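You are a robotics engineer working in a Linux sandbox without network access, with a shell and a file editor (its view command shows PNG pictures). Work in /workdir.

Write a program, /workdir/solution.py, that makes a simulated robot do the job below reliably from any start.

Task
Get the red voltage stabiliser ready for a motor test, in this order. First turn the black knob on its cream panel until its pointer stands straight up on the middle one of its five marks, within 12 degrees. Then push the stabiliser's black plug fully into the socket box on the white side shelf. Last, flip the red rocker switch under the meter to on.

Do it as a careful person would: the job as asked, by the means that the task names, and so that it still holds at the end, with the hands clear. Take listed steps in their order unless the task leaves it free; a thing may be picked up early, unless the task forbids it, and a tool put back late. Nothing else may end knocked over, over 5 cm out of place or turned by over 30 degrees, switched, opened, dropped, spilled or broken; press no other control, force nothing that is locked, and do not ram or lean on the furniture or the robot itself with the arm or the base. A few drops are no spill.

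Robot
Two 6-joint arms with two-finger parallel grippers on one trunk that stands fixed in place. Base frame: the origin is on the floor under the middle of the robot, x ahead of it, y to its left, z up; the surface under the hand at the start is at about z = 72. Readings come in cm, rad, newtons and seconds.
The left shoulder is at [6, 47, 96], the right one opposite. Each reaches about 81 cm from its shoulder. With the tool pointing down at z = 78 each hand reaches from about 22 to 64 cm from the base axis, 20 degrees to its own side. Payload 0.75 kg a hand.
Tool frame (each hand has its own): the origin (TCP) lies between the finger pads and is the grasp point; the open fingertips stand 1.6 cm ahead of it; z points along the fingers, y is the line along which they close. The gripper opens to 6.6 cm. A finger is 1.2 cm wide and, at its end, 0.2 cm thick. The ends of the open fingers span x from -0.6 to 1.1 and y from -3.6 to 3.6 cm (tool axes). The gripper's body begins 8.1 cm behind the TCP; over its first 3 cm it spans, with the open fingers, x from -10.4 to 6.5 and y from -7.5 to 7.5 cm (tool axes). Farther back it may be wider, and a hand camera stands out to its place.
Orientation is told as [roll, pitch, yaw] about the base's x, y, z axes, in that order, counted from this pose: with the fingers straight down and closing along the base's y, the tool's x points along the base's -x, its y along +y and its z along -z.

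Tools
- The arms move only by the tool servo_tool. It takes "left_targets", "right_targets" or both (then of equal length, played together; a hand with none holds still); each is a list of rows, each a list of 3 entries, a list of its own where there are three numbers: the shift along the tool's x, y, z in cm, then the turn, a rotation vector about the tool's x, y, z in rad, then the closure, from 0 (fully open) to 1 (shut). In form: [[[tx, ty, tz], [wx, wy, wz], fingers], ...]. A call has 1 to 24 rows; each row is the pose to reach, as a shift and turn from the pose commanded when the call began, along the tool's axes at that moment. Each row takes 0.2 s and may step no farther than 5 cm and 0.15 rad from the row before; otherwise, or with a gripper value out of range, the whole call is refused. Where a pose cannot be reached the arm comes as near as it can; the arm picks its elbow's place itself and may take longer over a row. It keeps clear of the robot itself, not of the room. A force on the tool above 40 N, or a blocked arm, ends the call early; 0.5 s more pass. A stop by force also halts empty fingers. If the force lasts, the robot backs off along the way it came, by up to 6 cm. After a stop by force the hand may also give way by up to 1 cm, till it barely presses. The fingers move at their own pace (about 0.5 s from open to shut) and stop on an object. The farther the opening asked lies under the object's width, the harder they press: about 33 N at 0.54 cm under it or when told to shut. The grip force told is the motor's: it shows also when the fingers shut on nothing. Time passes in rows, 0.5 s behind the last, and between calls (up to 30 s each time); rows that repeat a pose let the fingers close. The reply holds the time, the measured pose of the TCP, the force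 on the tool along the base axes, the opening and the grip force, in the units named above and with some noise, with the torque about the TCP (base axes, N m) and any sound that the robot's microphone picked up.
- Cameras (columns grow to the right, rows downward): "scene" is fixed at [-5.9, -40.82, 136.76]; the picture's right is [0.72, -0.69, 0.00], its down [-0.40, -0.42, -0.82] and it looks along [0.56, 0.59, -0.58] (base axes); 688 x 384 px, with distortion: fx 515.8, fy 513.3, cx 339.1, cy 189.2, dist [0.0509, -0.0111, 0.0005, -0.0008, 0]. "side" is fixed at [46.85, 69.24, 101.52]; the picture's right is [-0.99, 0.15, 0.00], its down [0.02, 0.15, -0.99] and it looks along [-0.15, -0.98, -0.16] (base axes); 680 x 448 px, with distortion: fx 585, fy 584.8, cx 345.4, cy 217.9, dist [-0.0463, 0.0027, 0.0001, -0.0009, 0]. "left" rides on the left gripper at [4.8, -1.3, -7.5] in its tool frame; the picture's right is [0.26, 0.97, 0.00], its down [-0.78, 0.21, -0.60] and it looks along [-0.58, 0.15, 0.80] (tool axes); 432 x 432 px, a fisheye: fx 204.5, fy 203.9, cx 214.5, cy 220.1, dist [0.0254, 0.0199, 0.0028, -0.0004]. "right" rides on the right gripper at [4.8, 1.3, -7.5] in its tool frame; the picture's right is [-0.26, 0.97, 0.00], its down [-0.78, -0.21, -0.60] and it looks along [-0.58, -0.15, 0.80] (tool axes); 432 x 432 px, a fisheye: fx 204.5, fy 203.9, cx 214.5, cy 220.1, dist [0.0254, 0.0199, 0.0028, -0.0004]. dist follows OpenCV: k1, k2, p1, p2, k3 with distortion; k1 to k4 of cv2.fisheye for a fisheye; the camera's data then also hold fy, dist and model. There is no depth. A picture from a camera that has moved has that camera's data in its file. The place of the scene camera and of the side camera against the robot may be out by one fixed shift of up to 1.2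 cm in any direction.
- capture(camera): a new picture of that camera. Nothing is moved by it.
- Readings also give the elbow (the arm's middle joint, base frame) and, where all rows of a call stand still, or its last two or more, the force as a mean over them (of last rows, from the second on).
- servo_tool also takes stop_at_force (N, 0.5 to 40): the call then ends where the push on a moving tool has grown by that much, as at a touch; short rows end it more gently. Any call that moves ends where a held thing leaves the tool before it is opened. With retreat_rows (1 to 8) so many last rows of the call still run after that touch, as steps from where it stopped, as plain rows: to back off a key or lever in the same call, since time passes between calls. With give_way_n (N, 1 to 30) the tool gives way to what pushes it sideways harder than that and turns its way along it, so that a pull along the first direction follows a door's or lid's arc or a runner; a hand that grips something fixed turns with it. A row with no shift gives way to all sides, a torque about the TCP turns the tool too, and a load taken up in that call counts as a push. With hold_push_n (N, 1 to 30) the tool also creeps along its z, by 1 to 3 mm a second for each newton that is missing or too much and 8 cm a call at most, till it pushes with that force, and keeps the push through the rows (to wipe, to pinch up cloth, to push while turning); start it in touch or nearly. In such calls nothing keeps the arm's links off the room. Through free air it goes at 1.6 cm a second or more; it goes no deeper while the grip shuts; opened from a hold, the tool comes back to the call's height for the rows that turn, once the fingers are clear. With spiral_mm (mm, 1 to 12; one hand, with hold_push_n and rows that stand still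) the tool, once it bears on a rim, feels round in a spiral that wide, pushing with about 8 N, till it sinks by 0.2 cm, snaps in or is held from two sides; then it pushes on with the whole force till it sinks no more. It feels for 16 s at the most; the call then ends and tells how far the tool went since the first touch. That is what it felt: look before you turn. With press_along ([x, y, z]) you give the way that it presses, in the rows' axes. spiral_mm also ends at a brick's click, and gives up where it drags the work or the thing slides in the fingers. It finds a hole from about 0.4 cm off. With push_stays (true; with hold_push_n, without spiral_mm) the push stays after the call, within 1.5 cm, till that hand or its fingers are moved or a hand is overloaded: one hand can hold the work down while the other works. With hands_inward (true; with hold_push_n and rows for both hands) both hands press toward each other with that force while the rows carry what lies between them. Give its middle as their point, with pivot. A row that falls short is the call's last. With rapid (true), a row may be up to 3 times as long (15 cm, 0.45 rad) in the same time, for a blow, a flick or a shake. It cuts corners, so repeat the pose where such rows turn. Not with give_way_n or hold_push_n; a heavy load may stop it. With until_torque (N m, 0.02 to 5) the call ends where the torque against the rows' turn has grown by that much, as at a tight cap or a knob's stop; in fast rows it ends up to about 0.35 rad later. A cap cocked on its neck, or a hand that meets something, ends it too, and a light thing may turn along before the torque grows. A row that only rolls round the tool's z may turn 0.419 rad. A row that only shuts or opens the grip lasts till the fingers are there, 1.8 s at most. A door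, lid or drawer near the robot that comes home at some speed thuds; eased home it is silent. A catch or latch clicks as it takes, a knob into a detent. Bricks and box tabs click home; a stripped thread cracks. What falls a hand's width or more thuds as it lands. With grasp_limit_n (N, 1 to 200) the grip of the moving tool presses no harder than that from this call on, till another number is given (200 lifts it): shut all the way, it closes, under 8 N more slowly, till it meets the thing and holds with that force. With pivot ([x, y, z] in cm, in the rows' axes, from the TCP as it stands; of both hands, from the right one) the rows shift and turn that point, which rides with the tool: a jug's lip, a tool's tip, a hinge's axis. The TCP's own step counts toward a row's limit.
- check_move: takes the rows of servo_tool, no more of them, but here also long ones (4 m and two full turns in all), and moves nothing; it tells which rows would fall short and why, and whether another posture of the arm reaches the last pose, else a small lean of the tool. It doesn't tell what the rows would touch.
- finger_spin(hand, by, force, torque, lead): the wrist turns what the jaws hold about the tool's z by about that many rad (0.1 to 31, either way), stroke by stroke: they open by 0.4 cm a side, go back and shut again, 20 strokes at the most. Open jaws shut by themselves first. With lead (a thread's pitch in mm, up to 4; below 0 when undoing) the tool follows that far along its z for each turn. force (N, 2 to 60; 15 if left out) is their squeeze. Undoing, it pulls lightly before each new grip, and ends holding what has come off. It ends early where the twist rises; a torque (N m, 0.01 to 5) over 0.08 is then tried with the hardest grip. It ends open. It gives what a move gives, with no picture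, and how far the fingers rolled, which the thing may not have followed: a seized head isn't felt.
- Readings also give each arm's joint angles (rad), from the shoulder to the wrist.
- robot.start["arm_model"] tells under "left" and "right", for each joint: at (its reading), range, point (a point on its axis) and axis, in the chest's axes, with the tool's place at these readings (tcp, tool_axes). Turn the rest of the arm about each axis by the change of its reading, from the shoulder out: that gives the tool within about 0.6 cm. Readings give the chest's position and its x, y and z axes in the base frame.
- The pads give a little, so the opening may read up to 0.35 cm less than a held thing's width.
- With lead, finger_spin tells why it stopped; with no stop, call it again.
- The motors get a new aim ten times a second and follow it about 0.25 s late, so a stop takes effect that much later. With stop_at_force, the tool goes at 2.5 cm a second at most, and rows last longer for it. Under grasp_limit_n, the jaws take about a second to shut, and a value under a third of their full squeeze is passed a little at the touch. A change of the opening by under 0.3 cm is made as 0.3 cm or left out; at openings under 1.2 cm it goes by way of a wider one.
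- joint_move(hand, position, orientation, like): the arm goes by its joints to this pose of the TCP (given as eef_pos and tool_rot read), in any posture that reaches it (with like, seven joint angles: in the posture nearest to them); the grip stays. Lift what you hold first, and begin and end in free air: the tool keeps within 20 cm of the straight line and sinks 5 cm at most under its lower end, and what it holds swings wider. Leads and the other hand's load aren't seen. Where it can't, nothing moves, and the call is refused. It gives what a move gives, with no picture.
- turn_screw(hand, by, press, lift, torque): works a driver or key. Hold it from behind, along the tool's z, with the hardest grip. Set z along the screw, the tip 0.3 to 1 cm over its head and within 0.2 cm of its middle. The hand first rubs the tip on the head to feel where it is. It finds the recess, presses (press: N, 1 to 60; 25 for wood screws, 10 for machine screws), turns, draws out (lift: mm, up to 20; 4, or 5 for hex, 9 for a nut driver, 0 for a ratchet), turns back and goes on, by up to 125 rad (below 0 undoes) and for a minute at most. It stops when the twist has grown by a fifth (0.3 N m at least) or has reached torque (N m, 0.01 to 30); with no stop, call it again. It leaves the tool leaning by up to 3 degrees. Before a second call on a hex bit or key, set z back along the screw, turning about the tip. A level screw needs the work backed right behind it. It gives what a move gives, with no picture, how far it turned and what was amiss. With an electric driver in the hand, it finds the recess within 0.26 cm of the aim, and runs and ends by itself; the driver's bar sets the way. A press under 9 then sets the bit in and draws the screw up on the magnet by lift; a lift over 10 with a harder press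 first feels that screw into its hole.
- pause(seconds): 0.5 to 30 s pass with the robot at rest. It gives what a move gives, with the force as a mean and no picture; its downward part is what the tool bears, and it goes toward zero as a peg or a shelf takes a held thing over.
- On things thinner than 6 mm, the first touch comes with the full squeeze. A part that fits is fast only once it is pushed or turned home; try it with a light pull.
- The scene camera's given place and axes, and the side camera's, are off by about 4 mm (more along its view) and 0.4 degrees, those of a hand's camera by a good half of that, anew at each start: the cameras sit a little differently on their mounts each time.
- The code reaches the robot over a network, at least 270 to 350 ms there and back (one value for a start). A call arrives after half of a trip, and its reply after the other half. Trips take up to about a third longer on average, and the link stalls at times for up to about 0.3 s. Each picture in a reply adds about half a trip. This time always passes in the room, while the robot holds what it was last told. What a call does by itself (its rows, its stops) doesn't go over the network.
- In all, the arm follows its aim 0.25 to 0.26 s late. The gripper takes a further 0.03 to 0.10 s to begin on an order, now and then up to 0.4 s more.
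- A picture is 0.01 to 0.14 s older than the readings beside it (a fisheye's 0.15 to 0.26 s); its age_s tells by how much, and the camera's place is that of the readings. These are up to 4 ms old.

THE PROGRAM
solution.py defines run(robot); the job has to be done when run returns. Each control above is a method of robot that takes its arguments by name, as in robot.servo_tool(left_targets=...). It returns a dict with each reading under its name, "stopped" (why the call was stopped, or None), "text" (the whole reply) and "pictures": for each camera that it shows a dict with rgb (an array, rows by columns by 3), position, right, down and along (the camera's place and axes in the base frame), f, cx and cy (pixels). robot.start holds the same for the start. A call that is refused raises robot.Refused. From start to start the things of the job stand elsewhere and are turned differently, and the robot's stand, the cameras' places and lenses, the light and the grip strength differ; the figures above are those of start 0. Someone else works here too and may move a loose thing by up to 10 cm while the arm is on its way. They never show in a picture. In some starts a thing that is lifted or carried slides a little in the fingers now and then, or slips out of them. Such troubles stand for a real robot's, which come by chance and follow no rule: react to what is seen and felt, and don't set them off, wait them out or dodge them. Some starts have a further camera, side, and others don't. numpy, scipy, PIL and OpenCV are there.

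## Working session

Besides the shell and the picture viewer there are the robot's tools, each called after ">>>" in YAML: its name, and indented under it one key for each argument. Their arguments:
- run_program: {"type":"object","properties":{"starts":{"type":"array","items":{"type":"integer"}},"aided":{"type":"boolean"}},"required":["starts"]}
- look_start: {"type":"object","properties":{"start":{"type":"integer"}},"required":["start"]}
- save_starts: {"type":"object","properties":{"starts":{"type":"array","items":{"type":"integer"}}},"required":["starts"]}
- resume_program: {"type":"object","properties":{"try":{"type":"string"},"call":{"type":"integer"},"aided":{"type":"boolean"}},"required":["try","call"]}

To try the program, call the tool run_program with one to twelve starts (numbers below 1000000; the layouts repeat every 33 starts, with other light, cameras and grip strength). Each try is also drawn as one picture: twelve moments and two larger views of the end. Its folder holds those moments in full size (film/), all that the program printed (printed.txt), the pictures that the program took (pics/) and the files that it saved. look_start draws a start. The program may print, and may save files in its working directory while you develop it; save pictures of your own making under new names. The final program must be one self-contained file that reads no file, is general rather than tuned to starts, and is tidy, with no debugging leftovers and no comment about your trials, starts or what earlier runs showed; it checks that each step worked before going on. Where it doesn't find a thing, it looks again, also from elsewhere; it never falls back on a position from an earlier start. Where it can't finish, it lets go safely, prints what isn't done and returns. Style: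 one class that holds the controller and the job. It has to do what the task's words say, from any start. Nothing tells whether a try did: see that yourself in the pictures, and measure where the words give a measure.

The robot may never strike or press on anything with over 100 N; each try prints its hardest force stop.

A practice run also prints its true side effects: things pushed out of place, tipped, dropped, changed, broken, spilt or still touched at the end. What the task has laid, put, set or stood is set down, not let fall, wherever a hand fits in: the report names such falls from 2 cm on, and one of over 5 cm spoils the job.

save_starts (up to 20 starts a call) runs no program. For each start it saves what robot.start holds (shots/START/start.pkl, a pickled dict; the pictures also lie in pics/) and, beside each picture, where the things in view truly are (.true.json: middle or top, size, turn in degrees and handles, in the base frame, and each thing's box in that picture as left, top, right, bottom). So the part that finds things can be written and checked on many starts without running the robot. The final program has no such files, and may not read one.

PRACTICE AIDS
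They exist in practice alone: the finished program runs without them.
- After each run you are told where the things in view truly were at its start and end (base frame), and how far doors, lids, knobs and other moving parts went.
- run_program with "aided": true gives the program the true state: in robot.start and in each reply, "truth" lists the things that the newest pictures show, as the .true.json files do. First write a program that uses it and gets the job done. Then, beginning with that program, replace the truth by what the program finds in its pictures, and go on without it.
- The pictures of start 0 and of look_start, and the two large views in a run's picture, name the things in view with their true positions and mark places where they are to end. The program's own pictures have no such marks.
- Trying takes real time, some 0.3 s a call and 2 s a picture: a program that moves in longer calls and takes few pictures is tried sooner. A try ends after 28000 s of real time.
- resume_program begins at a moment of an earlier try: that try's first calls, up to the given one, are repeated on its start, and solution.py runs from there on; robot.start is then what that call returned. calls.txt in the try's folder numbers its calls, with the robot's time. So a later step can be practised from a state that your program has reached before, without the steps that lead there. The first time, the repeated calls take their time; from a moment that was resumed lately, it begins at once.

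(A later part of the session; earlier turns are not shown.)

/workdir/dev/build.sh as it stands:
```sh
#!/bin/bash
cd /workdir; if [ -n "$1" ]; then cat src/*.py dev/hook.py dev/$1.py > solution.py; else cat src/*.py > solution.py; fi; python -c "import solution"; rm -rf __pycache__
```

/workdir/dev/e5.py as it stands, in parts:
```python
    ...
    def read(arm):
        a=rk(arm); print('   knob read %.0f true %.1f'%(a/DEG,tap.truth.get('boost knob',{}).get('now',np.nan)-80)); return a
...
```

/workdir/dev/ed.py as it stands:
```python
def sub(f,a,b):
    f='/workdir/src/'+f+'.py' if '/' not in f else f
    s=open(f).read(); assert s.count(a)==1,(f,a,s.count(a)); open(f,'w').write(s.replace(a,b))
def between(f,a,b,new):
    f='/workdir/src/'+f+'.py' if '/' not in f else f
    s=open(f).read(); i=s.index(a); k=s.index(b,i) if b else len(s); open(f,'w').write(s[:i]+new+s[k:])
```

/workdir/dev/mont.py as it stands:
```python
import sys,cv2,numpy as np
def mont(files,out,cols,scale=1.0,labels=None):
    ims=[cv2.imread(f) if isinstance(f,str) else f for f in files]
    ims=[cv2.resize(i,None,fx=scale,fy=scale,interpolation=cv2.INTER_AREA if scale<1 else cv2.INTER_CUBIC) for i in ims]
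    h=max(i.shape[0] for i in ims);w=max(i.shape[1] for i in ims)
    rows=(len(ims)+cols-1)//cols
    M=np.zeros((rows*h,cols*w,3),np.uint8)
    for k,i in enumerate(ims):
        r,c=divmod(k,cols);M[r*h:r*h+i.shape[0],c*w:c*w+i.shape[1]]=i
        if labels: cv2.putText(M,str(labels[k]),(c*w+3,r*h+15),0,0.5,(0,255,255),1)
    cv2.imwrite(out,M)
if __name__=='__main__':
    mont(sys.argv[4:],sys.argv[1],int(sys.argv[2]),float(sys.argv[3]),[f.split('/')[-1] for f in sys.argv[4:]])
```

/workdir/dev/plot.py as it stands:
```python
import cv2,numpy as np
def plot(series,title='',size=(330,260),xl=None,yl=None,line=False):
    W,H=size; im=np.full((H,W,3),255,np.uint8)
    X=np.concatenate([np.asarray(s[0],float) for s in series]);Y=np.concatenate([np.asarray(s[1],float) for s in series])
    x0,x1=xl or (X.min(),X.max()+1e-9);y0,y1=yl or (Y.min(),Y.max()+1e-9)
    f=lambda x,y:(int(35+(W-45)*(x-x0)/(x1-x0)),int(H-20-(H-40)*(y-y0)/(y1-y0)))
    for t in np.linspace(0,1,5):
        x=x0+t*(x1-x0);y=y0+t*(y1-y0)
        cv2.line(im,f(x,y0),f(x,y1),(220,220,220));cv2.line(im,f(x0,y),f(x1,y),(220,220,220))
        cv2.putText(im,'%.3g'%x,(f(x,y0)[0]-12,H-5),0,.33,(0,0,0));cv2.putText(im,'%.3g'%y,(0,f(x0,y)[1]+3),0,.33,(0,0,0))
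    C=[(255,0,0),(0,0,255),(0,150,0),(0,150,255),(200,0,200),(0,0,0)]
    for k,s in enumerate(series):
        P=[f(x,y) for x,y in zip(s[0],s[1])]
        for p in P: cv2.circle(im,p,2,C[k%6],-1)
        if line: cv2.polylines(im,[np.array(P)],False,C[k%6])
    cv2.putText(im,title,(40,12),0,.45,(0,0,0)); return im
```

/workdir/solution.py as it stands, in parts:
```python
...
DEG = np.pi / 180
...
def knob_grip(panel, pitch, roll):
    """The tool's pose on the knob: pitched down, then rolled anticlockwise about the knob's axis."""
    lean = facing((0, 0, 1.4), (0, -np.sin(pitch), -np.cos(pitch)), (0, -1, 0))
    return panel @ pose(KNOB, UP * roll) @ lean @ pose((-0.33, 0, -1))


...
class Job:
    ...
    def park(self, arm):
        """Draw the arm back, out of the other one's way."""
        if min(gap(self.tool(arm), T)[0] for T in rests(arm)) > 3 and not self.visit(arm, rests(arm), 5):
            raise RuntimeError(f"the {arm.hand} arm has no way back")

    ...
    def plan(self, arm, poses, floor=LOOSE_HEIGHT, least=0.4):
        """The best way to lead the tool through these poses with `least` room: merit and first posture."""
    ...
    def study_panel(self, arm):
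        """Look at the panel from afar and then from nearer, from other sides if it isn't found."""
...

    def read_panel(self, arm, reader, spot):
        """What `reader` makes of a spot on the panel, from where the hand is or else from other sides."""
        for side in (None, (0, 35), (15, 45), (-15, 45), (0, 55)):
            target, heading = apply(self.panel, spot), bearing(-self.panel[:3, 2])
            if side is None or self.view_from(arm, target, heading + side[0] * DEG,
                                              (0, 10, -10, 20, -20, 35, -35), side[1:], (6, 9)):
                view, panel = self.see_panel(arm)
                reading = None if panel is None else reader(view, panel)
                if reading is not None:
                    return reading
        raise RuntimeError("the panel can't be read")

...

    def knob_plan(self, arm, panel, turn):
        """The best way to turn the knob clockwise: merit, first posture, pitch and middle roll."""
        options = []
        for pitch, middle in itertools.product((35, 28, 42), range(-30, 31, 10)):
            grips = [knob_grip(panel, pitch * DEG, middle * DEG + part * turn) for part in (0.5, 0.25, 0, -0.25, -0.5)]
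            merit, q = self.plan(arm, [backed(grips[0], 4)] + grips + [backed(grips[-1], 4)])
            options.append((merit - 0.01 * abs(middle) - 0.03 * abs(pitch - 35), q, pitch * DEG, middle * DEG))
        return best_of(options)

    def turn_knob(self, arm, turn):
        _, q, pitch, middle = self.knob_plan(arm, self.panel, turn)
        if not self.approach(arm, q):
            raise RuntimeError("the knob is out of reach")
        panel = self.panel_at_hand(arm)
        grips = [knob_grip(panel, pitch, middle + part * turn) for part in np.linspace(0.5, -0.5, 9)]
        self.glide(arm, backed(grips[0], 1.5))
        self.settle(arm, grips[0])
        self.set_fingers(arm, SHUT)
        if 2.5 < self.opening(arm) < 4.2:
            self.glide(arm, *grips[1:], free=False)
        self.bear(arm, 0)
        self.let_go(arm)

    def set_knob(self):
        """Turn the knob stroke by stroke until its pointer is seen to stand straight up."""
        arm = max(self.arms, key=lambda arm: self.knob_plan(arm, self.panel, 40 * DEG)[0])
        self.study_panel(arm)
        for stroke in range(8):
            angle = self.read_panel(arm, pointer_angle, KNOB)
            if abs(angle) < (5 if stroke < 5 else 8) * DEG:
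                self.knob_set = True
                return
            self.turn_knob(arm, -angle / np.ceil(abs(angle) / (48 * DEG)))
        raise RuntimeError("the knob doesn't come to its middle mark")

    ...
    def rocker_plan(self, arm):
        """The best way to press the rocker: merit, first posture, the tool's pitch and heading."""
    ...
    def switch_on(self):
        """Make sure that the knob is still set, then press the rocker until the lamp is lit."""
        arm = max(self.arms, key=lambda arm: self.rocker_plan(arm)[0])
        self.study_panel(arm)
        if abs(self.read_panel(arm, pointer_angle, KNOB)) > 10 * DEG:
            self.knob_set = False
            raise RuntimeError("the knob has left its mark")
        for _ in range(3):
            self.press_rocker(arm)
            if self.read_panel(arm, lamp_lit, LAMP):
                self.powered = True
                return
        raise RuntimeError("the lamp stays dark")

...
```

```bash
cd /workdir && head -40 runs/050_start332/trace.txt; tail -3 runs/050_start33[257]/trace.txt; cat dev/lib.py dev/replay.py | head -90
```

```text
> survey call 0
> set_knob call 2
   fit#5 panel q=0.81 moved [ 7.57  0.53 -2.45] [ 1.3 16.9  0.1]
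   fit#8 panel q=0.71 moved [ 0.   -0.01 -0.04] [-0.3  0.6 -0.3]
   fit#10 panel q=0.72 moved [-0.07 -0.04 -0.01] [-0.   0.5 -0.4]
> turn_knob left 0.72 call 7
Trouble: the knob is out of reach
> survey call 9
> set_knob call 23
   fit#29 panel q=0.82 moved [ 2.05 -1.69 -0.15] [-3.5 -4.7 -1.6]
   fit#32 panel q=0.74 moved [-0.15  0.52 -0.45] [ 0.3 -1.4 -0.1]
   fit#34 panel q=0.73 moved [-0.03  0.1  -0.05] [ 0.1 -0.5 -0. ]
> turn_knob right 0.72 call 28
   fit#39 panel q=0.67 moved [-0.65 -0.07  0.06] [ 0.2  0.1 -0.7]
   fit#49 panel q=0.80 moved [-0.03 -0.02 -0.08] [-0.4 -0.4 -0. ]
> turn_knob right 0.42 call 41
   fit#54 panel q=0.71 moved [ 0.06  0.08 -0.07] [ 0.8 -0.5  0. ]
   fit#63 panel q=0.76 moved [ 0.01  0.04 -0.06] [-0.4 -0.3  0. ]
> plug_in call 55
   fit#70 socket q=0.67 moved [-0.43 -0.11 -0.04] [-0.5  0.2 -0.1]
   fit#73 socket q=0.76 moved [ 0.03  0.05 -0.12] [-0.3  0.3 -0. ]
> find_plug left call 61
   fit#76 plug q=0.86 moved [-0.02 -0.05 -0.06] [-5.5  0.9 -0.1]
   fit#77 plug q=0.50 moved [-0.08  0.12 -0.1 ] [ 0.1 -0.4 -0.8]
> confirm_plug left call 63
   fit#80 plug q=0.89 moved [-0.01 -0.01 -0.02] [-0.5  0.2  0.1]
   fit#81 plug q=0.72 moved [ 0.21 -0.    0.08] [-0.2 -0.1 -0. ]
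   fit#82 plug q=0.73 moved [ 0.   -0.01  0.03] [-5.3  1.5  2. ]
   fit#83 plug q=0.54 moved [-0.35  0.27 -0.23] [-0.5  1.5 -2.4]
SUM plug shifted [-4.3   6.75  0.  ]
> take_plug left call 67
   fit#87 plug q=0.37 moved [-0.96  1.1   0.58] [11.2 -1.6 20.1]
Trouble: the plug isn't where it was
> survey call 70
> plug_in call 70
> find_plug left call 72
   fit#94 plug q=0.85 moved [-0.   -0.01 -0.01] [-1.1  0.3 -0.7]
   fit#95 plug q=0.63 moved [-0.73 -2.39  0.02] [ 1.8 -1.6 -8.5]
   fit#96 plug q=0.85 moved [0.01 0.01 0.01] [-1.4  0.6 -1.4]
   fit#97 plug q=0.54 moved [ 0.06 -0.29 -0.23] [ 0.6  1.2 -1.4]
import sys,os,pickle,json,glob; sys.path.insert(0,'/workdir/dev')
exec(compile(''.join(open(_f).read() for _f in sorted(glob.glob('/workdir/src/*.py'))),'SRC','exec'))
exec(open('/workdir/dev/hook.py').read()); exec(open('/workdir/dev/cam.py').read())
from mont import mont
from plot import plot
camT=camera_place; toolT=tool_reading
def loadstart(s):
    st=pickle.load(open(f'/workdir/shots/{s}/start.pkl','rb')); st['truth']=[t for f in glob.glob(f'/workdir/shots/{s}/pics/*.true.json') for t in json.load(open(f))['things']]
    return st
def truth(s): return true_frames({t['name']:t for t in loadstart(s%33)['truth']})
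def loadlog(run): return pickle.load(open((glob.glob(f'/workdir/runs/{run}/log.pkl') or glob.glob(f'/workdir/runs/{run}*/log.pkl'))[0],'rb'))
def overlay(view,shape,T,half=None,size=432,gain=1.4,others=(),label=None):
    o,px,n=drawn(view,shape,T)
    c=(px.min(0)+px.max(0))/2; half=half or max(20,(px.max(0)-px.min(0)).max()*.6); k=size/(2*half)
    M=np.array([[k,0,size/2-k*c[0]],[0,k,size/2-k*c[1]]])
    rgb=view.rgb[...,::-1]*gain; rgb=rgb.copy(); rgb[...,0]+=40*(1-view.free)
    im=np.clip(cv2.warpAffine(rgb,M,(size,size),flags=cv2.INTER_CUBIC),0,255).astype(np.uint8)
    for sh,TT,col in list(others)+[(shape,T,None)]:
        o,px,n=drawn(view,sh,TT)
        for p,kind in zip(px,o[:,6]):
            q=M@np.r_[p,1]; cv2.circle(im,(int(q[0]*16),int(q[1]*16)),18,col or [(0,255,0),(0,255,255),(255,0,255)][int(kind)],-1,cv2.LINE_AA,4)
    if label: cv2.putText(im,label,(3,13),0,.45,(255,255,0))
    return im
def startviews(st,cams=('scene','side','left','right')):
    V={}
    for k in cams:
        v=make_view(st['pictures'][k],camT(st['pictures'][k]))
        if k in HANDS: hide_fingers(v,toolT(st,k),6.6)
        V[k]=v
    return V
def logview(L,i):
    l=L[i]; pic=L[l['pic']]['rep']['pictures'][l['hand']]; v=make_view(pic,l['place']); v.free=np.unpackbits(l['free']).reshape(v.free.shape).astype(np.float32); return v
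def showfits(run,ids=None,size=300,cols=5,gain=1.4,out='dev/m.png',half=None):
    L=loadlog(run); ids=ids or [i for i,l in enumerate(L) if 'fit' in l]
    mont([overlay(logview(L,i),globals()[L[i]['fit']],L[i]['T'],size=size,gain=gain,half=half,label='%d q%.2f'%(i,L[i]['q'])) for i in ids],out,cols)
def setq(j,a,q):
    T=forward(a,q); j.now[a.hand+'_joint angles']=np.insert(q*a.sign,2,0); j.now[a.hand+'_eef_pos']=T[:3,3]; j.now[a.hand+'_tool_rot']=Rotation.from_matrix(T[:3,:3]@TOOL_DOWN).as_euler('xyz')
def mock(s):
    st=loadstart(s); j=Job(SimpleNamespace(start=st)); j.now=dict(st); j.panel,j.socket,j.plug=truth(s)
    for a in j.arms:
        a.mount=a.told_mount; inward=-np.sign(a.shoulder[1]); setq(j,a,postures(a,aimed(a.shoulder+(23*np.cos(.4),inward*23*np.sin(.4),8),inward*.4,75*DEG,0))[0])
    return j
def fromlog(run,call):
    L=loadlog(run); C=[l for l in L if 'call' in l]; e=L[-1]; j=Job(SimpleNamespace(start=C[0]['rep'])); j.panel,j.socket=e['panel'],e['socket']
    for a,o,m in zip(j.arms,e['offset'],e['mount']): a.offset,a.mount,a.calibrated=o,m,True
    k=call
    while 'left_joint angles' not in C[k]['rep']: k-=1
    j.now=dict(C[k]['rep']); i=[n for n,l in enumerate(L) if l is C[call]][0]; i2=[n for n,l in enumerate(L) if l is C[min(call+1,len(C)-1)]][0]
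    f=[l for l in L[:i2] if l.get('fit')=='plug_shape']
    if f: j.plug=max(f[-4:],key=lambda l:l['q'])['T']
    return j
# replay a logged run offline up to a call, and write the job's state as a blob for resume_program
import sys,pickle,zlib,base64,glob,os
RUN,stop=sys.argv[1],int(sys.argv[2])
src=open(f'/workdir/runs/{RUN}/solution.py').read().split('# ---- development hooks')[0]
exec(src)
C=[l for l in pickle.load(open(f'/workdir/runs/{RUN}/log.pkl','rb')) if 'call' in l]
class Halt(BaseException): pass
class R:
    class Refused(Exception): pass
    start=C[0]['rep']; k=0
    def __getattr__(self,name):
        def call(**kw):
            if self.k>=stop: raise Halt
            self.k+=1; l=C[self.k]; assert l['call']==name,(self.k,name,l['call'])
            return l['rep']
        return call
r=R(); j=Job(r)
try: j.do()
except Halt: pass
state={k:v for k,v in j.__dict__.items() if k!='robot' and not callable(v)}; state['now']={k:v for k,v in j.now.items() if k not in('pictures','truth')}
blob=base64.b64encode(zlib.compress(pickle.dumps((state,{}, {},list(r.start['pictures']))))).decode()
open(f'/workdir/dev/blob_{RUN}_{stop}.txt','w').write(blob); print(len(blob))tail: option used in invalid context -- 3
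```

```bash
cd /workdir && python - <<'E'
exec(open('dev/ed.py').read())
sub('50_look','''    def read_panel(self, arm, reader, spot):
''','''    def arm_for(self, plan):
        """The arm with the better plan for a control, after it has studied the panel."""
        first, second = sorted(self.arms, key=lambda arm: -plan(arm)[0])
        self.study_panel(first)
        if plan(first)[1] is not None:
            return first
        self.park(first)
        self.study_panel(second)
        return second

    def read_panel(self, arm, reader, spot):
''')
sub('60_knob','''        arm = max(self.arms, key=lambda arm: self.knob_plan(arm, self.panel, 40 * DEG)[0])
        self.study_panel(arm)
''','''        arm = self.arm_for(self.knob_plan)
''')
sub('60_knob','''    def knob_plan(self, arm, panel, turn):
''','''    def knob_plan(self, arm, turn=40 * DEG):
''')
sub('60_knob','''            grips = [knob_grip(panel, pitch * DEG, middle * DEG + part * turn) for part in (0.5, 0.25, 0, -0.25, -0.5)]
''','''            grips = [knob_grip(self.panel, pitch * DEG, middle * DEG + part * turn)
                     for part in np.linspace(0.5, -0.5, 5)]
''')
sub('60_knob','self.knob_plan(arm, self.panel, turn)','self.knob_plan(arm, turn)')
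sub('80_switch','''        arm = max(self.arms, key=lambda arm: self.rocker_plan(arm)[0])
        self.study_panel(arm)
''','''        arm = self.arm_for(self.rocker_plan)
''')
E
dev/build.sh; grep -n "knob_plan\|rocker_plan\|arm_for" solution.py; tail -5 solution.py; grep -c "development" solution.py
```

```text
1116:    def arm_for(self, plan):
1199:    def knob_plan(self, arm, turn=40 * DEG):
1210:        _, q, pitch, middle = self.knob_plan(arm, turn)
1225:        arm = self.arm_for(self.knob_plan)
1550:    def rocker_plan(self, arm):
1564:        _, q, pitch, turn = self.rocker_plan(arm)
1581:        arm = self.arm_for(self.rocker_plan)
            print("Not done:", text)


def run(robot):
    Job(robot).do()
0
```

>>> run_program:
  starts: [70721,815204,233417,991060,405339,58012,666101,120487,774950,349876,902213,517788]

```text
start 70721: the program ran to its end; ended at 268 s after 111 calls; force stops 0; side effects: none; picture: runs/051_start70721/film.png
truly, at the start (base frame, cm): boost knob middle [55.1, -7.7, 79.6], turned to 0.0 degrees (shut 0.0, open 160.0); stabiliser plug middle [33.2, 1.0, 74.0], turned 61.0 degrees; socket middle [46.0, 20.0, 72.5], turned 90.0 degrees; stabiliser switch middle [54.5, 3.9, 75.6], turned to -12.0 degrees (shut -12.0, open 12.0); stabiliser cord middle [51.7, 7.1, 75.2]; voltage stabiliser middle [70.1, -2.2, 80.6], turned 95.0 degrees; insulation film square middle [55.7, -35.0, 72.0], its own corners [[57.3, -34.7, 72.0], [55.4, -33.4, 72.0], [54.1, -35.3, 72.0], [56.0, -36.6, 72.0]], 100% lying open; purple slot pick middle [62.7, -14.9, 73.0], turned -175.0 degrees
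truly, at the end (base frame, cm): boost knob middle [55.1, -7.7, 79.6], turned to 80.0 degrees (shut 0.0, open 160.0); stabiliser plug middle [46.9, 20.0, 73.9], turned 91.0 degrees; socket middle [46.0, 20.0, 72.5], turned 90.0 degrees; stabiliser switch middle [54.5, 3.9, 75.8], turned to 12.0 degrees (shut -12.0, open 12.0); insulation film square middle [55.7, -38.6, 72.0], its own corners [[57.4, -38.8, 72.0], [55.9, -37.0, 72.0], [54.0, -38.4, 72.0], [55.5, -40.2, 72.0]], 100% lying open; insulation film square middle [55.7, -35.0, 72.0], its own corners [[57.3, -34.7, 72.0], [55.4, -33.4, 72.0], [54.1, -35.3, 72.0], [56.0, -36.6, 72.0]], 100% lying open; insulation film square middle [55.7, -42.2, 72.0], its own corners [[57.2, -42.8, 72.0], [56.4, -40.7, 72.0], [54.2, -41.6, 72.0], [55.0, -43.7, 72.0]], 100% lying open
truly, parts that move: boost knob turns from 0 (shut) to 160 (open) degrees: 0 at the start, 0 to 81.1 on the way, 80 at the end; stabiliser switch turns from -12 (shut) to 12 (open) degrees: -12 at the start, -12 to 12 on the way, 12 at the end; voltmeter needle turns from 0 (shut) to 90 (open) degrees: -0 at the start, -0 to 64.6 on the way, 64.6 at the end

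start 815204: the program ran to its end; ended at 229 s after 93 calls; force stops 0; side effects: none; picture: runs/051_start815204/film.png
truly, at the start (base frame, cm): boost knob middle [40.5, -16.1, 79.6], turned to 0.0 degrees (shut 0.0, open 160.0); stabiliser plug middle [36.3, -12.6, 74.0], turned -158.0 degrees; socket middle [53.7, 9.9, 72.5], turned 45.0 degrees; stabiliser switch middle [48.4, -7.6, 75.6], turned to -12.0 degrees (shut -12.0, open 12.0); voltage stabiliser middle [55.1, -22.8, 80.6], turned 50.0 degrees; purple slot pick middle [40.9, -26.6, 73.0], turned 140.0 degrees; stabiliser cord middle [44.0, 4.4, 74.5]; bearing cup middle [38.4, -34.5, 72.8], turned 45.0 degrees; wooden tool handle middle [44.7, -32.6, 73.3], turned 146.0 degrees; insulation film square middle [21.7, -35.9, 72.0], its own corners [[23.1, -36.8, 72.0], [22.7, -34.5, 72.0], [20.3, -34.9, 72.0], [20.7, -37.2, 72.0]], 100% lying open; insulation film square middle [23.8, -39.1, 72.0], its own corners [[24.0, -40.8, 72.0], [25.5, -39.0, 72.0], [23.7, -37.5, 72.0], [22.2, -39.2, 72.0]], 100% lying open; insulation film square middle [19.2, -38.4, 72.0], its own corners [[20.2, -39.7, 72.0], [20.5, -37.4, 72.0], [18.1, -37.1, 72.0], [17.8, -39.4, 72.0]], 100% lying open; capacitor with a cream lead middle [52.2, -37.6, 73.5], turned 146.0 degrees; insulation film square middle [21.3, -41.7, 72.0], its own corners [[20.9, -43.3, 72.0], [22.9, -42.1, 72.0], [21.6, -40.0, 72.0], [19.7, -41.2, 72.0]], 100% lying open; gas lighter middle [50.2, -42.7, 72.6], turned 7.0 degrees; small motor rotor middle [41.4, -47.9, 74.0], turned 107.0 degrees
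truly, at the end (base frame, cm): boost knob middle [40.5, -16.1, 79.6], turned to 80.0 degrees (shut 0.0, open 160.0); stabiliser plug middle [53.1, 10.5, 73.9], turned -134.0 degrees; socket middle [53.7, 9.9, 72.5], turned 45.0 degrees; stabiliser switch middle [48.4, -7.6, 75.8], turned to 12.0 degrees (shut -12.0, open 12.0); insulation film square middle [23.8, -39.1, 72.0], its own corners [[24.0, -40.8, 72.0], [25.5, -39.0, 72.0], [23.7, -37.5, 72.0], [22.2, -39.2, 72.0]], 100% lying open; insulation film square middle [21.7, -35.9, 72.0], its own corners [[23.1, -36.8, 72.0], [22.7, -34.5, 72.0], [20.3, -34.9, 72.0], [20.7, -37.2, 72.0]], 100% lying open; insulation film square middle [21.3, -41.7, 72.0], its own corners [[20.9, -43.3, 72.0], [22.9, -42.1, 72.0], [21.6, -40.0, 72.0], [19.7, -41.2, 72.0]], 100% lying open; insulation film square middle [19.2, -38.4, 72.0], its own corners [[20.2, -39.7, 72.0], [20.5, -37.4, 72.0], [18.1, -37.1, 72.0], [17.8, -39.4, 72.0]], 100% lying open; bearing cup middle [38.4, -34.5, 72.8], turned 45.0 degrees; insulation film square middle [18.7, -44.2, 72.0], its own corners [[17.9, -45.7, 72.0], [20.2, -45.1, 72.0], [19.5, -42.7, 72.0], [17.3, -43.3, 72.0]], 100% lying open; insulation film square middle [16.6, -40.9, 72.0], its own corners [[17.2, -42.5, 72.0], [18.2, -40.4, 72.0], [16.0, -39.4, 72.0], [15.0, -41.5, 72.0]], 100% lying open; small motor rotor middle [41.4, -47.9, 74.0], turned 107.0 degrees; wooden tool handle middle [44.7, -32.6, 73.3], turned 146.0 degrees; purple slot pick middle [40.9, -26.6, 73.0], turned 140.0 degrees; voltage stabiliser middle [55.1, -22.8, 80.6], turned 50.0 degrees; gas lighter middle [50.2, -42.7, 72.6], turned 7.0 degrees
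truly, parts that move: boost knob turns from 0 (shut) to 160 (open) degrees: 0 at the start, 0 to 80.5 on the way, 80 at the end; stabiliser switch turns from -12 (shut) to 12 (open) degrees: -12 at the start, -12 to 12 on the way, 12 at the end; voltmeter needle turns from 0 (shut) to 90 (open) degrees: -0 at the start, -0 to 64.6 on the way, 64.6 at the end; small counter wheel turns from 0 (shut) to 360 (open) degrees: 0 at the start, 0 to 0 on the way, 0 at the end

start 233417: the program ran to its end; ended at 231 s after 93 calls; force stops 0; side effects: none; picture: runs/051_start233417/film.png
truly, at the start (base frame, cm): boost knob middle [40.5, -16.1, 79.6], turned to 0.0 degrees (shut 0.0, open 160.0); stabiliser plug middle [43.4, -2.7, 74.0], turned -135.0 degrees; socket middle [53.7, 9.9, 72.5], turned 45.0 degrees; stabiliser switch middle [48.4, -7.6, 75.6], turned to -12.0 degrees (shut -12.0, open 12.0); voltage stabiliser middle [55.1, -22.8, 80.6], turned 50.0 degrees; purple slot pick middle [40.9, -26.6, 73.0], turned 140.0 degrees; wooden tool handle middle [44.7, -32.6, 73.3], turned 146.0 degrees; bearing cup middle [38.4, -34.5, 72.8], turned 45.0 degrees; stabiliser cord middle [54.7, 0.9, 71.8]; insulation film square middle [21.7, -35.9, 72.0], its own corners [[23.1, -36.8, 72.0], [22.7, -34.5, 72.0], [20.3, -34.9, 72.0], [20.7, -37.2, 72.0]], 100% lying open; insulation film square middle [23.8, -39.1, 72.0], its own corners [[24.0, -40.8, 72.0], [25.5, -39.0, 72.0], [23.7, -37.5, 72.0], [22.2, -39.2, 72.0]], 100% lying open; gas lighter middle [50.2, -42.7, 72.6], turned 7.0 degrees; insulation film square middle [19.2, -38.4, 72.0], its own corners [[20.2, -39.7, 72.0], [20.5, -37.4, 72.0], [18.1, -37.1, 72.0], [17.8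, -39.4, 72.0]], 100% lying open; insulation film square middle [21.3, -41.7, 72.0], its own corners [[20.9, -43.3, 72.0], [22.9, -42.1, 72.0], [21.6, -40.0, 72.0], [19.7, -41.2, 72.0]], 100% lying open; green wire offcut middle [46.4, -46.2, 72.1], turned 45.0 degrees; small motor rotor middle [41.4, -47.9, 74.0], turned 107.0 degrees
truly, at the end (base frame, cm): boost knob middle [40.5, -16.2, 79.6], turned to 80.0 degrees (shut 0.0, open 160.0); stabiliser plug middle [53.1, 10.6, 73.9], turned -135.0 degrees; socket middle [53.7, 9.9, 72.5], turned 45.0 degrees; stabiliser switch middle [48.3, -7.6, 75.8], turned to 12.0 degrees (shut -12.0, open 12.0); insulation film square middle [23.8, -39.1, 72.0], its own corners [[24.0, -40.8, 72.0], [25.5, -39.0, 72.0], [23.7, -37.5, 72.0], [22.2, -39.2, 72.0]], 100% lying open; insulation film square middle [21.7, -35.9, 72.0], its own corners [[23.1, -36.8, 72.0], [22.7, -34.5, 72.0], [20.3, -34.9, 72.0], [20.7, -37.2, 72.0]], 100% lying open; insulation film square middle [21.3, -41.7, 72.0], its own corners [[20.9, -43.3, 72.0], [22.9, -42.1, 72.0], [21.6, -40.0, 72.0], [19.7, -41.2, 72.0]], 100% lying open; insulation film square middle [19.2, -38.4, 72.0], its own corners [[20.2, -39.7, 72.0], [20.5, -37.4, 72.0], [18.1, -37.1, 72.0], [17.8, -39.4, 72.0]], 100% lying open; bearing cup middle [38.4, -34.5, 72.8], turned 45.0 degrees; insulation film square middle [18.7, -44.2, 72.0], its own corners [[17.9, -45.7, 72.0], [20.2, -45.1, 72.0], [19.5, -42.7, 72.0], [17.3, -43.3, 72.0]], 100% lying open; insulation film square middle [16.6, -40.9, 72.0], its own corners [[17.2, -42.5, 72.0], [18.2, -40.4, 72.0], [16.0, -39.4, 72.0], [15.0, -41.5, 72.0]], 100% lying open; ball bearing middle [14.1, -45.7, 72.5], turned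 45.0 degrees; small motor rotor middle [41.4, -47.9, 74.0], turned 107.0 degrees; wooden tool handle middle [44.7, -32.6, 73.3], turned 146.0 degrees; purple slot pick middle [40.9, -26.6, 73.0], turned 140.0 degrees; ball bearing middle [12.0, -49.5, 72.5], turned 45.0 degrees
truly, parts that move: boost knob turns from 0 (shut) to 160 (open) degrees: 0 at the start, 0 to 80.6 on the way, 80 at the end; stabiliser switch turns from -12 (shut) to 12 (open) degrees: -12 at the start, -12 to 12 on the way, 12 at the end; voltmeter needle turns from 0 (shut) to 90 (open) degrees: -0 at the start, -0 to 64.6 on the way, 64.6 at the end; small counter wheel turns from 0 (shut) to 360 (open) degrees: 0 at the start, 0 to 0 on the way, 0 at the end

start 991060: the program ran to its end; ended at 227 s after 93 calls; force stops 0; side effects: none; picture: runs/051_start991060/film.png
truly, at the start (base frame, cm): boost knob middle [44.1, -19.7, 79.6], turned to 0.0 degrees (shut 0.0, open 160.0); stabiliser plug middle [35.4, 5.8, 74.0], turned -10.0 degrees; socket middle [57.3, 6.4, 72.5], turned 45.0 degrees; stabiliser switch middle [51.9, -11.1, 75.6], turned to -12.0 degrees (shut -12.0, open 12.0); stabiliser cord middle [51.7, -0.6, 74.9]; voltage stabiliser middle [58.6, -26.3, 80.6], turned 50.0 degrees; purple slot pick middle [44.4, -30.2, 73.0], turned 140.0 degrees; bearing cup middle [41.9, -38.0, 72.8], turned 45.0 degrees; wooden tool handle middle [48.3, -36.2, 73.3], turned 146.0 degrees; insulation film square middle [25.2, -39.4, 72.0], its own corners [[26.6, -40.3, 72.0], [26.2, -38.0, 72.0], [23.9, -38.5, 72.0], [24.3, -40.7, 72.0]], 100% lying open; insulation film square middle [27.4, -42.6, 72.0], its own corners [[27.5, -44.3, 72.0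], [29.0, -42.6, 72.0], [27.2, -41.0, 72.0], [25.7, -42.7, 72.0]], 100% lying open; insulation film square middle [22.7, -41.9, 72.0], its own corners [[23.7, -43.2, 72.0], [24.0, -40.9, 72.0], [21.6, -40.6, 72.0], [21.4, -42.9, 72.0]], 100% lying open; insulation film square middle [24.8, -45.2, 72.0], its own corners [[24.5, -46.8, 72.0], [26.4, -45.6, 72.0], [25.2, -43.6, 72.0], [23.2, -44.8, 72.0]], 100% lying open; insulation film square middle [20.1, -44.5, 72.0], its own corners [[20.8, -46.0, 72.0], [21.7, -43.9, 72.0], [19.5, -42.9, 72.0], [18.6, -45.0, 72.0]], 100% lying open; capacitor with a cream lead middle [55.7, -41.1, 73.5], turned 146.0 degrees; insulation film square middle [22.3, -47.7, 72.0], its own corners [[21.5, -49.2, 72.0], [23.7, -48.6, 72.0], [23.1, -46.3, 72.0], [20.8, -46.9, 72.0]], 100% lying open
truly, at the end (base frame, cm): boost knob middle [44.1, -19.7, 79.6], turned to 80.0 degrees (shut 0.0, open 160.0); stabiliser plug middle [57.9, 5.7, 73.9], turned 44.0 degrees; socket middle [57.3, 6.4, 72.5], turned 45.0 degrees; stabiliser switch middle [51.9, -11.1, 75.8], turned to 12.0 degrees (shut -12.0, open 12.0); insulation film square middle [25.2, -39.4, 72.0], its own corners [[26.6, -40.3, 72.0], [26.2, -38.0, 72.0], [23.9, -38.5, 72.0], [24.3, -40.7, 72.0]], 100% lying open; insulation film square middle [27.4, -42.6, 72.0], its own corners [[27.5, -44.3, 72.0], [29.0, -42.6, 72.0], [27.2, -41.0, 72.0], [25.7, -42.7, 72.0]], 100% lying open; insulation film square middle [22.7, -41.9, 72.0], its own corners [[23.7, -43.2, 72.0], [24.0, -40.9, 72.0], [21.6, -40.6, 72.0], [21.4, -42.9, 72.0]], 100% lying open; insulation film square middle [24.8, -45.2, 72.0], its own corners [[24.5, -46.8, 72.0], [26.4, -45.6, 72.0], [25.2,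 -43.6, 72.0], [23.2, -44.8, 72.0]], 100% lying open; insulation film square middle [20.1, -44.5, 72.0], its own corners [[20.8, -46.0, 72.0], [21.7, -43.9, 72.0], [19.5, -42.9, 72.0], [18.6, -45.0, 72.0]], 100% lying open; insulation film square middle [22.3, -47.7, 72.0], its own corners [[21.5, -49.2, 72.0], [23.7, -48.6, 72.0], [23.1, -46.3, 72.0], [20.8, -46.9, 72.0]], 100% lying open; ball bearing middle [17.7, -49.2, 72.5], turned 45.0 degrees; bearing cup middle [41.9, -38.0, 72.8], turned 45.0 degrees; ball bearing middle [15.5, -53.0, 72.5], turned 45.0 degrees; purple slot pick middle [44.4, -30.2, 73.0], turned 140.0 degrees; wooden tool handle middle [48.3, -36.2, 73.3], turned 146.0 degrees; small motor rotor middle [44.9, -51.4, 74.0], turned 107.0 degrees
truly, parts that move: boost knob turns from 0 (shut) to 160 (open) degrees: 0 at the start, 0 to 80 on the way, 80 at the end; stabiliser switch turns from -12 (shut) to 12 (open) degrees: -12 at the start, -12 to 12 on the way, 12 at the end; voltmeter needle turns from 0 (shut) to 90 (open) degrees: -0 at the start, -0 to 66.5 on the way, 64.6 at the end; small counter wheel turns from 0 (shut) to 360 (open) degrees: 0 at the start, 0 to 0 on the way, 0 at the end

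start 405339: the program ran to its end; ended at 236 s after 95 calls; force stops 0; side effects: none; picture: runs/051_start405339/film.png
truly, at the start (base frame, cm): boost knob middle [44.1, -19.7, 79.6], turned to 0.0 degrees (shut 0.0, open 160.0); stabiliser plug middle [38.7, 3.3, 74.0], turned -127.0 degrees; socket middle [57.3, 6.4, 72.5], turned 45.0 degrees; stabiliser switch middle [51.9, -11.1, 75.6], turned to -12.0 degrees (shut -12.0, open 12.0); voltage stabiliser middle [58.6, -26.3, 80.6], turned 50.0 degrees; stabiliser cord middle [52.0, 6.2, 71.9]; purple slot pick middle [44.4, -30.2, 73.0], turned 140.0 degrees; bearing cup middle [41.9, -38.0, 72.8], turned 45.0 degrees; wooden tool handle middle [48.3, -36.2, 73.3], turned 146.0 degrees; insulation film square middle [25.2, -39.4, 72.0], its own corners [[26.6, -40.3, 72.0], [26.2, -38.0, 72.0], [23.9, -38.5, 72.0], [24.3, -40.7, 72.0]], 100% lying open; insulation film square middle [27.4, -42.6, 72.0], its own corners [[27.5, -44.3, 72.0], [29.0, -42.6, 72.0], [27.2, -41.0, 72.0], [25.7, -42.7, 72.0]], 100% lying open; steel pin middle [45.1, -44.0, 72.1], turned 45.0 degrees; insulation film square middle [22.7, -41.9, 72.0], its own corners [[23.7, -43.2, 72.0], [24.0, -40.9, 72.0], [21.6, -40.6, 72.0], [21.4, -42.9, 72.0]], 100% lying open; insulation film square middle [24.8, -45.2, 72.0], its own corners [[24.5, -46.8, 72.0], [26.4, -45.6, 72.0], [25.2, -43.6, 72.0], [23.2, -44.8, 72.0]], 100% lying open; insulation film square middle [20.1, -44.5, 72.0], its own corners [[20.8, -46.0, 72.0], [21.7, -43.9, 72.0], [19.5, -42.9, 72.0], [18.6, -45.0, 72.0]], 100% lying open; gas lighter middle [53.7, -46.2, 72.6], turned 7.0 degrees
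truly, at the end (base frame, cm): boost knob middle [44.1, -19.7, 79.6], turned to 80.0 degrees (shut 0.0, open 160.0); stabiliser plug middle [56.6, 7.0, 73.9], turned -134.0 degrees; socket middle [57.3, 6.4, 72.5], turned 45.0 degrees; stabiliser switch middle [51.9, -11.1, 75.8], turned to 12.0 degrees (shut -12.0, open 12.0); insulation film square middle [25.2, -39.4, 72.0], its own corners [[26.6, -40.3, 72.0], [26.2, -38.0, 72.0], [23.9, -38.5, 72.0], [24.3, -40.7, 72.0]], 100% lying open; insulation film square middle [27.4, -42.6, 72.0], its own corners [[27.5, -44.3, 72.0], [29.0, -42.6, 72.0], [27.2, -41.0, 72.0], [25.7, -42.7, 72.0]], 100% lying open; insulation film square middle [22.7, -41.9, 72.0], its own corners [[23.7, -43.2, 72.0], [24.0, -40.9, 72.0], [21.6, -40.6, 72.0], [21.4, -42.9, 72.0]], 100% lying open; insulation film square middle [24.8, -45.2, 72.0], its own corners [[24.5, -46.8, 72.0], [26.4, -45.6, 72.0], [25.2, -43.6, 72.0], [23.2, -44.8, 72.0]], 100% lying open; insulation film square middle [20.1, -44.5, 72.0], its own corners [[20.8, -46.0, 72.0], [21.7, -43.9, 72.0], [19.5, -42.9, 72.0], [18.6, -45.0, 72.0]], 100% lying open; insulation film square middle [22.3, -47.7, 72.0], its own corners [[21.5, -49.2, 72.0], [23.7, -48.6, 72.0], [23.1, -46.3, 72.0], [20.8, -46.9, 72.0]], 100% lying open; ball bearing middle [17.7, -49.2, 72.5], turned 45.0 degrees; bearing cup middle [41.9, -38.0, 72.8], turned 45.0 degrees; ball bearing middle [15.5, -53.0, 72.5], turned 45.0 degrees; purple slot pick middle [44.4, -30.2, 73.0], turned 140.0 degrees; wooden tool handle middle [48.3, -36.2, 73.3], turned 146.0 degrees; small motor rotor middle [44.9, -51.4, 74.0], turned 107.0 degrees
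truly, parts that move: boost knob turns from 0 (shut) to 160 (open) degrees: 0 at the start, 0 to 81.3 on the way, 80 at the end; stabiliser switch turns from -12 (shut) to 12 (open) degrees: -12 at the start, -12 to 12 on the way, 12 at the end; voltmeter needle turns from 0 (shut) to 90 (open) degrees: -0 at the start, -0 to 64.6 on the way, 64.6 at the end; small counter wheel turns from 0 (shut) to 360 (open) degrees: 0 at the start, 0 to 0 on the way, 0 at the end

start 58012: the program ran to its end; ended at 225 s after 98 calls; force stops 0; side effects: none; picture: runs/051_start58012/film.png
truly, at the start (base frame, cm): boost knob middle [40.5, -16.1, 79.6], turned to 0.0 degrees (shut 0.0, open 160.0); stabiliser plug middle [32.8, 2.3, 74.0], turned 65.0 degrees; socket middle [53.7, 9.9, 72.5], turned 45.0 degrees; stabiliser switch middle [48.4, -7.6, 75.6], turned to -12.0 degrees (shut -12.0, open 12.0); voltage stabiliser middle [55.1, -22.8, 80.6], turned 50.0 degrees; purple slot pick middle [40.9, -26.6, 73.0], turned 140.0 degrees; wooden tool handle middle [44.7, -32.6, 73.3], turned 146.0 degrees; bearing cup middle [38.4, -34.5, 72.8], turned 45.0 degrees; capacitor with a cream lead middle [52.2, -37.6, 73.5], turned 146.0 degrees; lighter button middle [46.4, -42.5, 72.6], slid to -0.0 (shut 0.0, open 0.4); gas lighter middle [50.2, -42.7, 72.6], turned 7.0 degrees; binding string middle [59.2, -39.4, 72.1]; sandpaper piece middle [51.3, -44.7, 72.0], its own corners [[49.6, -45.4, 72.0], [53.2, -45.2, 72.0], [53.1, -44.0, 72.0], [49.5, -44.1, 72.0]], 100% lying open; green wire offcut middle [46.4, -46.2, 72.1], turned 45.0 degrees; insulation film square middle [21.7, -35.9, 72.0], its own corners [[23.1, -36.8, 72.0], [22.7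, -34.5, 72.0], [20.3, -34.9, 72.0], [20.7, -37.2, 72.0]], 100% lying open; insulation film square middle [23.8, -39.1, 72.0], its own corners [[24.0, -40.8, 72.0], [25.5, -39.0, 72.0], [23.7, -37.5, 72.0], [22.2, -39.2, 72.0]], 100% lying open
truly, at the end (base frame, cm): boost knob middle [40.5, -16.1, 79.6], turned to 80.0 degrees (shut 0.0, open 160.0); stabiliser plug middle [54.4, 9.2, 73.9], turned 45.0 degrees; socket middle [53.7, 9.9, 72.5], turned 45.0 degrees; stabiliser switch middle [48.4, -7.6, 75.8], turned to 12.0 degrees (shut -12.0, open 12.0); insulation film square middle [23.8, -39.1, 72.0], its own corners [[24.0, -40.8, 72.0], [25.5, -39.0, 72.0], [23.7, -37.5, 72.0], [22.2, -39.2, 72.0]], 100% lying open; insulation film square middle [21.7, -35.9, 72.0], its own corners [[23.1, -36.8, 72.0], [22.7, -34.5, 72.0], [20.3, -34.9, 72.0], [20.7, -37.2, 72.0]], 100% lying open; insulation film square middle [21.3, -41.7, 72.0], its own corners [[20.9, -43.3, 72.0], [22.9, -42.1, 72.0], [21.6, -40.0, 72.0], [19.7, -41.2, 72.0]], 100% lying open; insulation film square middle [19.2, -38.4, 72.0], its own corners [[20.2, -39.7, 72.0], [20.5, -37.4, 72.0], [18.1, -37.1, 72.0], [17.8, -39.4, 72.0]], 100% lying open; insulation film square middle [18.7, -44.2, 72.0], its own corners [[17.9, -45.7, 72.0], [20.2, -45.1, 72.0], [19.5, -42.7, 72.0], [17.3, -43.3, 72.0]], 100% lying open; insulation film square middle [16.6, -40.9, 72.0], its own corners [[17.2, -42.5, 72.0], [18.2, -40.4, 72.0], [16.0, -39.4, 72.0], [15.0, -41.5, 72.0]], 100% lying open; bearing cup middle [38.4, -34.5, 72.8], turned 45.0 degrees; ball bearing middle [14.1, -45.7, 72.5], turned 45.0 degrees; small motor rotor middle [41.4, -47.9, 74.0], turned 107.0 degrees; wooden tool handle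 middle [44.7, -32.6, 73.3], turned 146.0 degrees; purple slot pick middle [40.9, -26.6, 73.0], turned 140.0 degrees; voltage stabiliser middle [55.1, -22.8, 80.6], turned 50.0 degrees
truly, parts that move: boost knob turns from 0 (shut) to 160 (open) degrees: 0 at the start, 0 to 80.6 on the way, 80 at the end; stabiliser switch turns from -12 (shut) to 12 (open) degrees: -12 at the start, -12 to 12 on the way, 12 at the end; lighter button slides from 0 (shut) to 4 (open) mm: -0 at the start, -0 to -0 on the way, -0 at the end; voltmeter needle turns from 0 (shut) to 90 (open) degrees: -0 at the start, -0 to 64.6 on the way, 64.6 at the end

start 666101: the program ran to its end; ended at 235 s after 93 calls; force stops 0; side effects: none; picture: runs/051_start666101/film.png
truly, at the start (base frame, cm): boost knob middle [40.5, -16.1, 79.6], turned to 0.0 degrees (shut 0.0, open 160.0); stabiliser plug middle [33.6, -11.6, 74.0], turned -103.0 degrees; socket middle [53.7, 9.9, 72.5], turned 45.0 degrees; stabiliser switch middle [48.4, -7.6, 75.6], turned to -12.0 degrees (shut -12.0, open 12.0); voltage stabiliser middle [55.1, -22.8, 80.6], turned 50.0 degrees; purple slot pick middle [40.9, -26.6, 73.0], turned 140.0 degrees; stabiliser cord middle [36.7, 3.8, 72.3]; wooden tool handle middle [44.7, -32.6, 73.3], turned 146.0 degrees; bearing cup middle [38.4, -34.5, 72.8], turned 45.0 degrees; steel pin middle [41.5, -40.5, 72.1], turned 45.0 degrees; insulation film square middle [21.7, -35.9, 72.0], its own corners [[23.1, -36.8, 72.0], [22.7, -34.5, 72.0], [20.3, -34.9, 72.0], [20.7, -37.2, 72.0]], 100% lying open; insulation film square middle [23.8, -39.1, 72.0], its own corners [[24.0, -40.8, 72.0], [25.5, -39.0, 72.0], [23.7, -37.5, 72.0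], [22.2, -39.2, 72.0]], 100% lying open; gas lighter middle [50.2, -42.7, 72.6], turned 7.0 degrees; insulation film square middle [19.2, -38.4, 72.0], its own corners [[20.2, -39.7, 72.0], [20.5, -37.4, 72.0], [18.1, -37.1, 72.0], [17.8, -39.4, 72.0]], 100% lying open; insulation film square middle [21.3, -41.7, 72.0], its own corners [[20.9, -43.3, 72.0], [22.9, -42.1, 72.0], [21.6, -40.0, 72.0], [19.7, -41.2, 72.0]], 100% lying open; small motor rotor middle [41.4, -47.9, 74.0], turned 107.0 degrees
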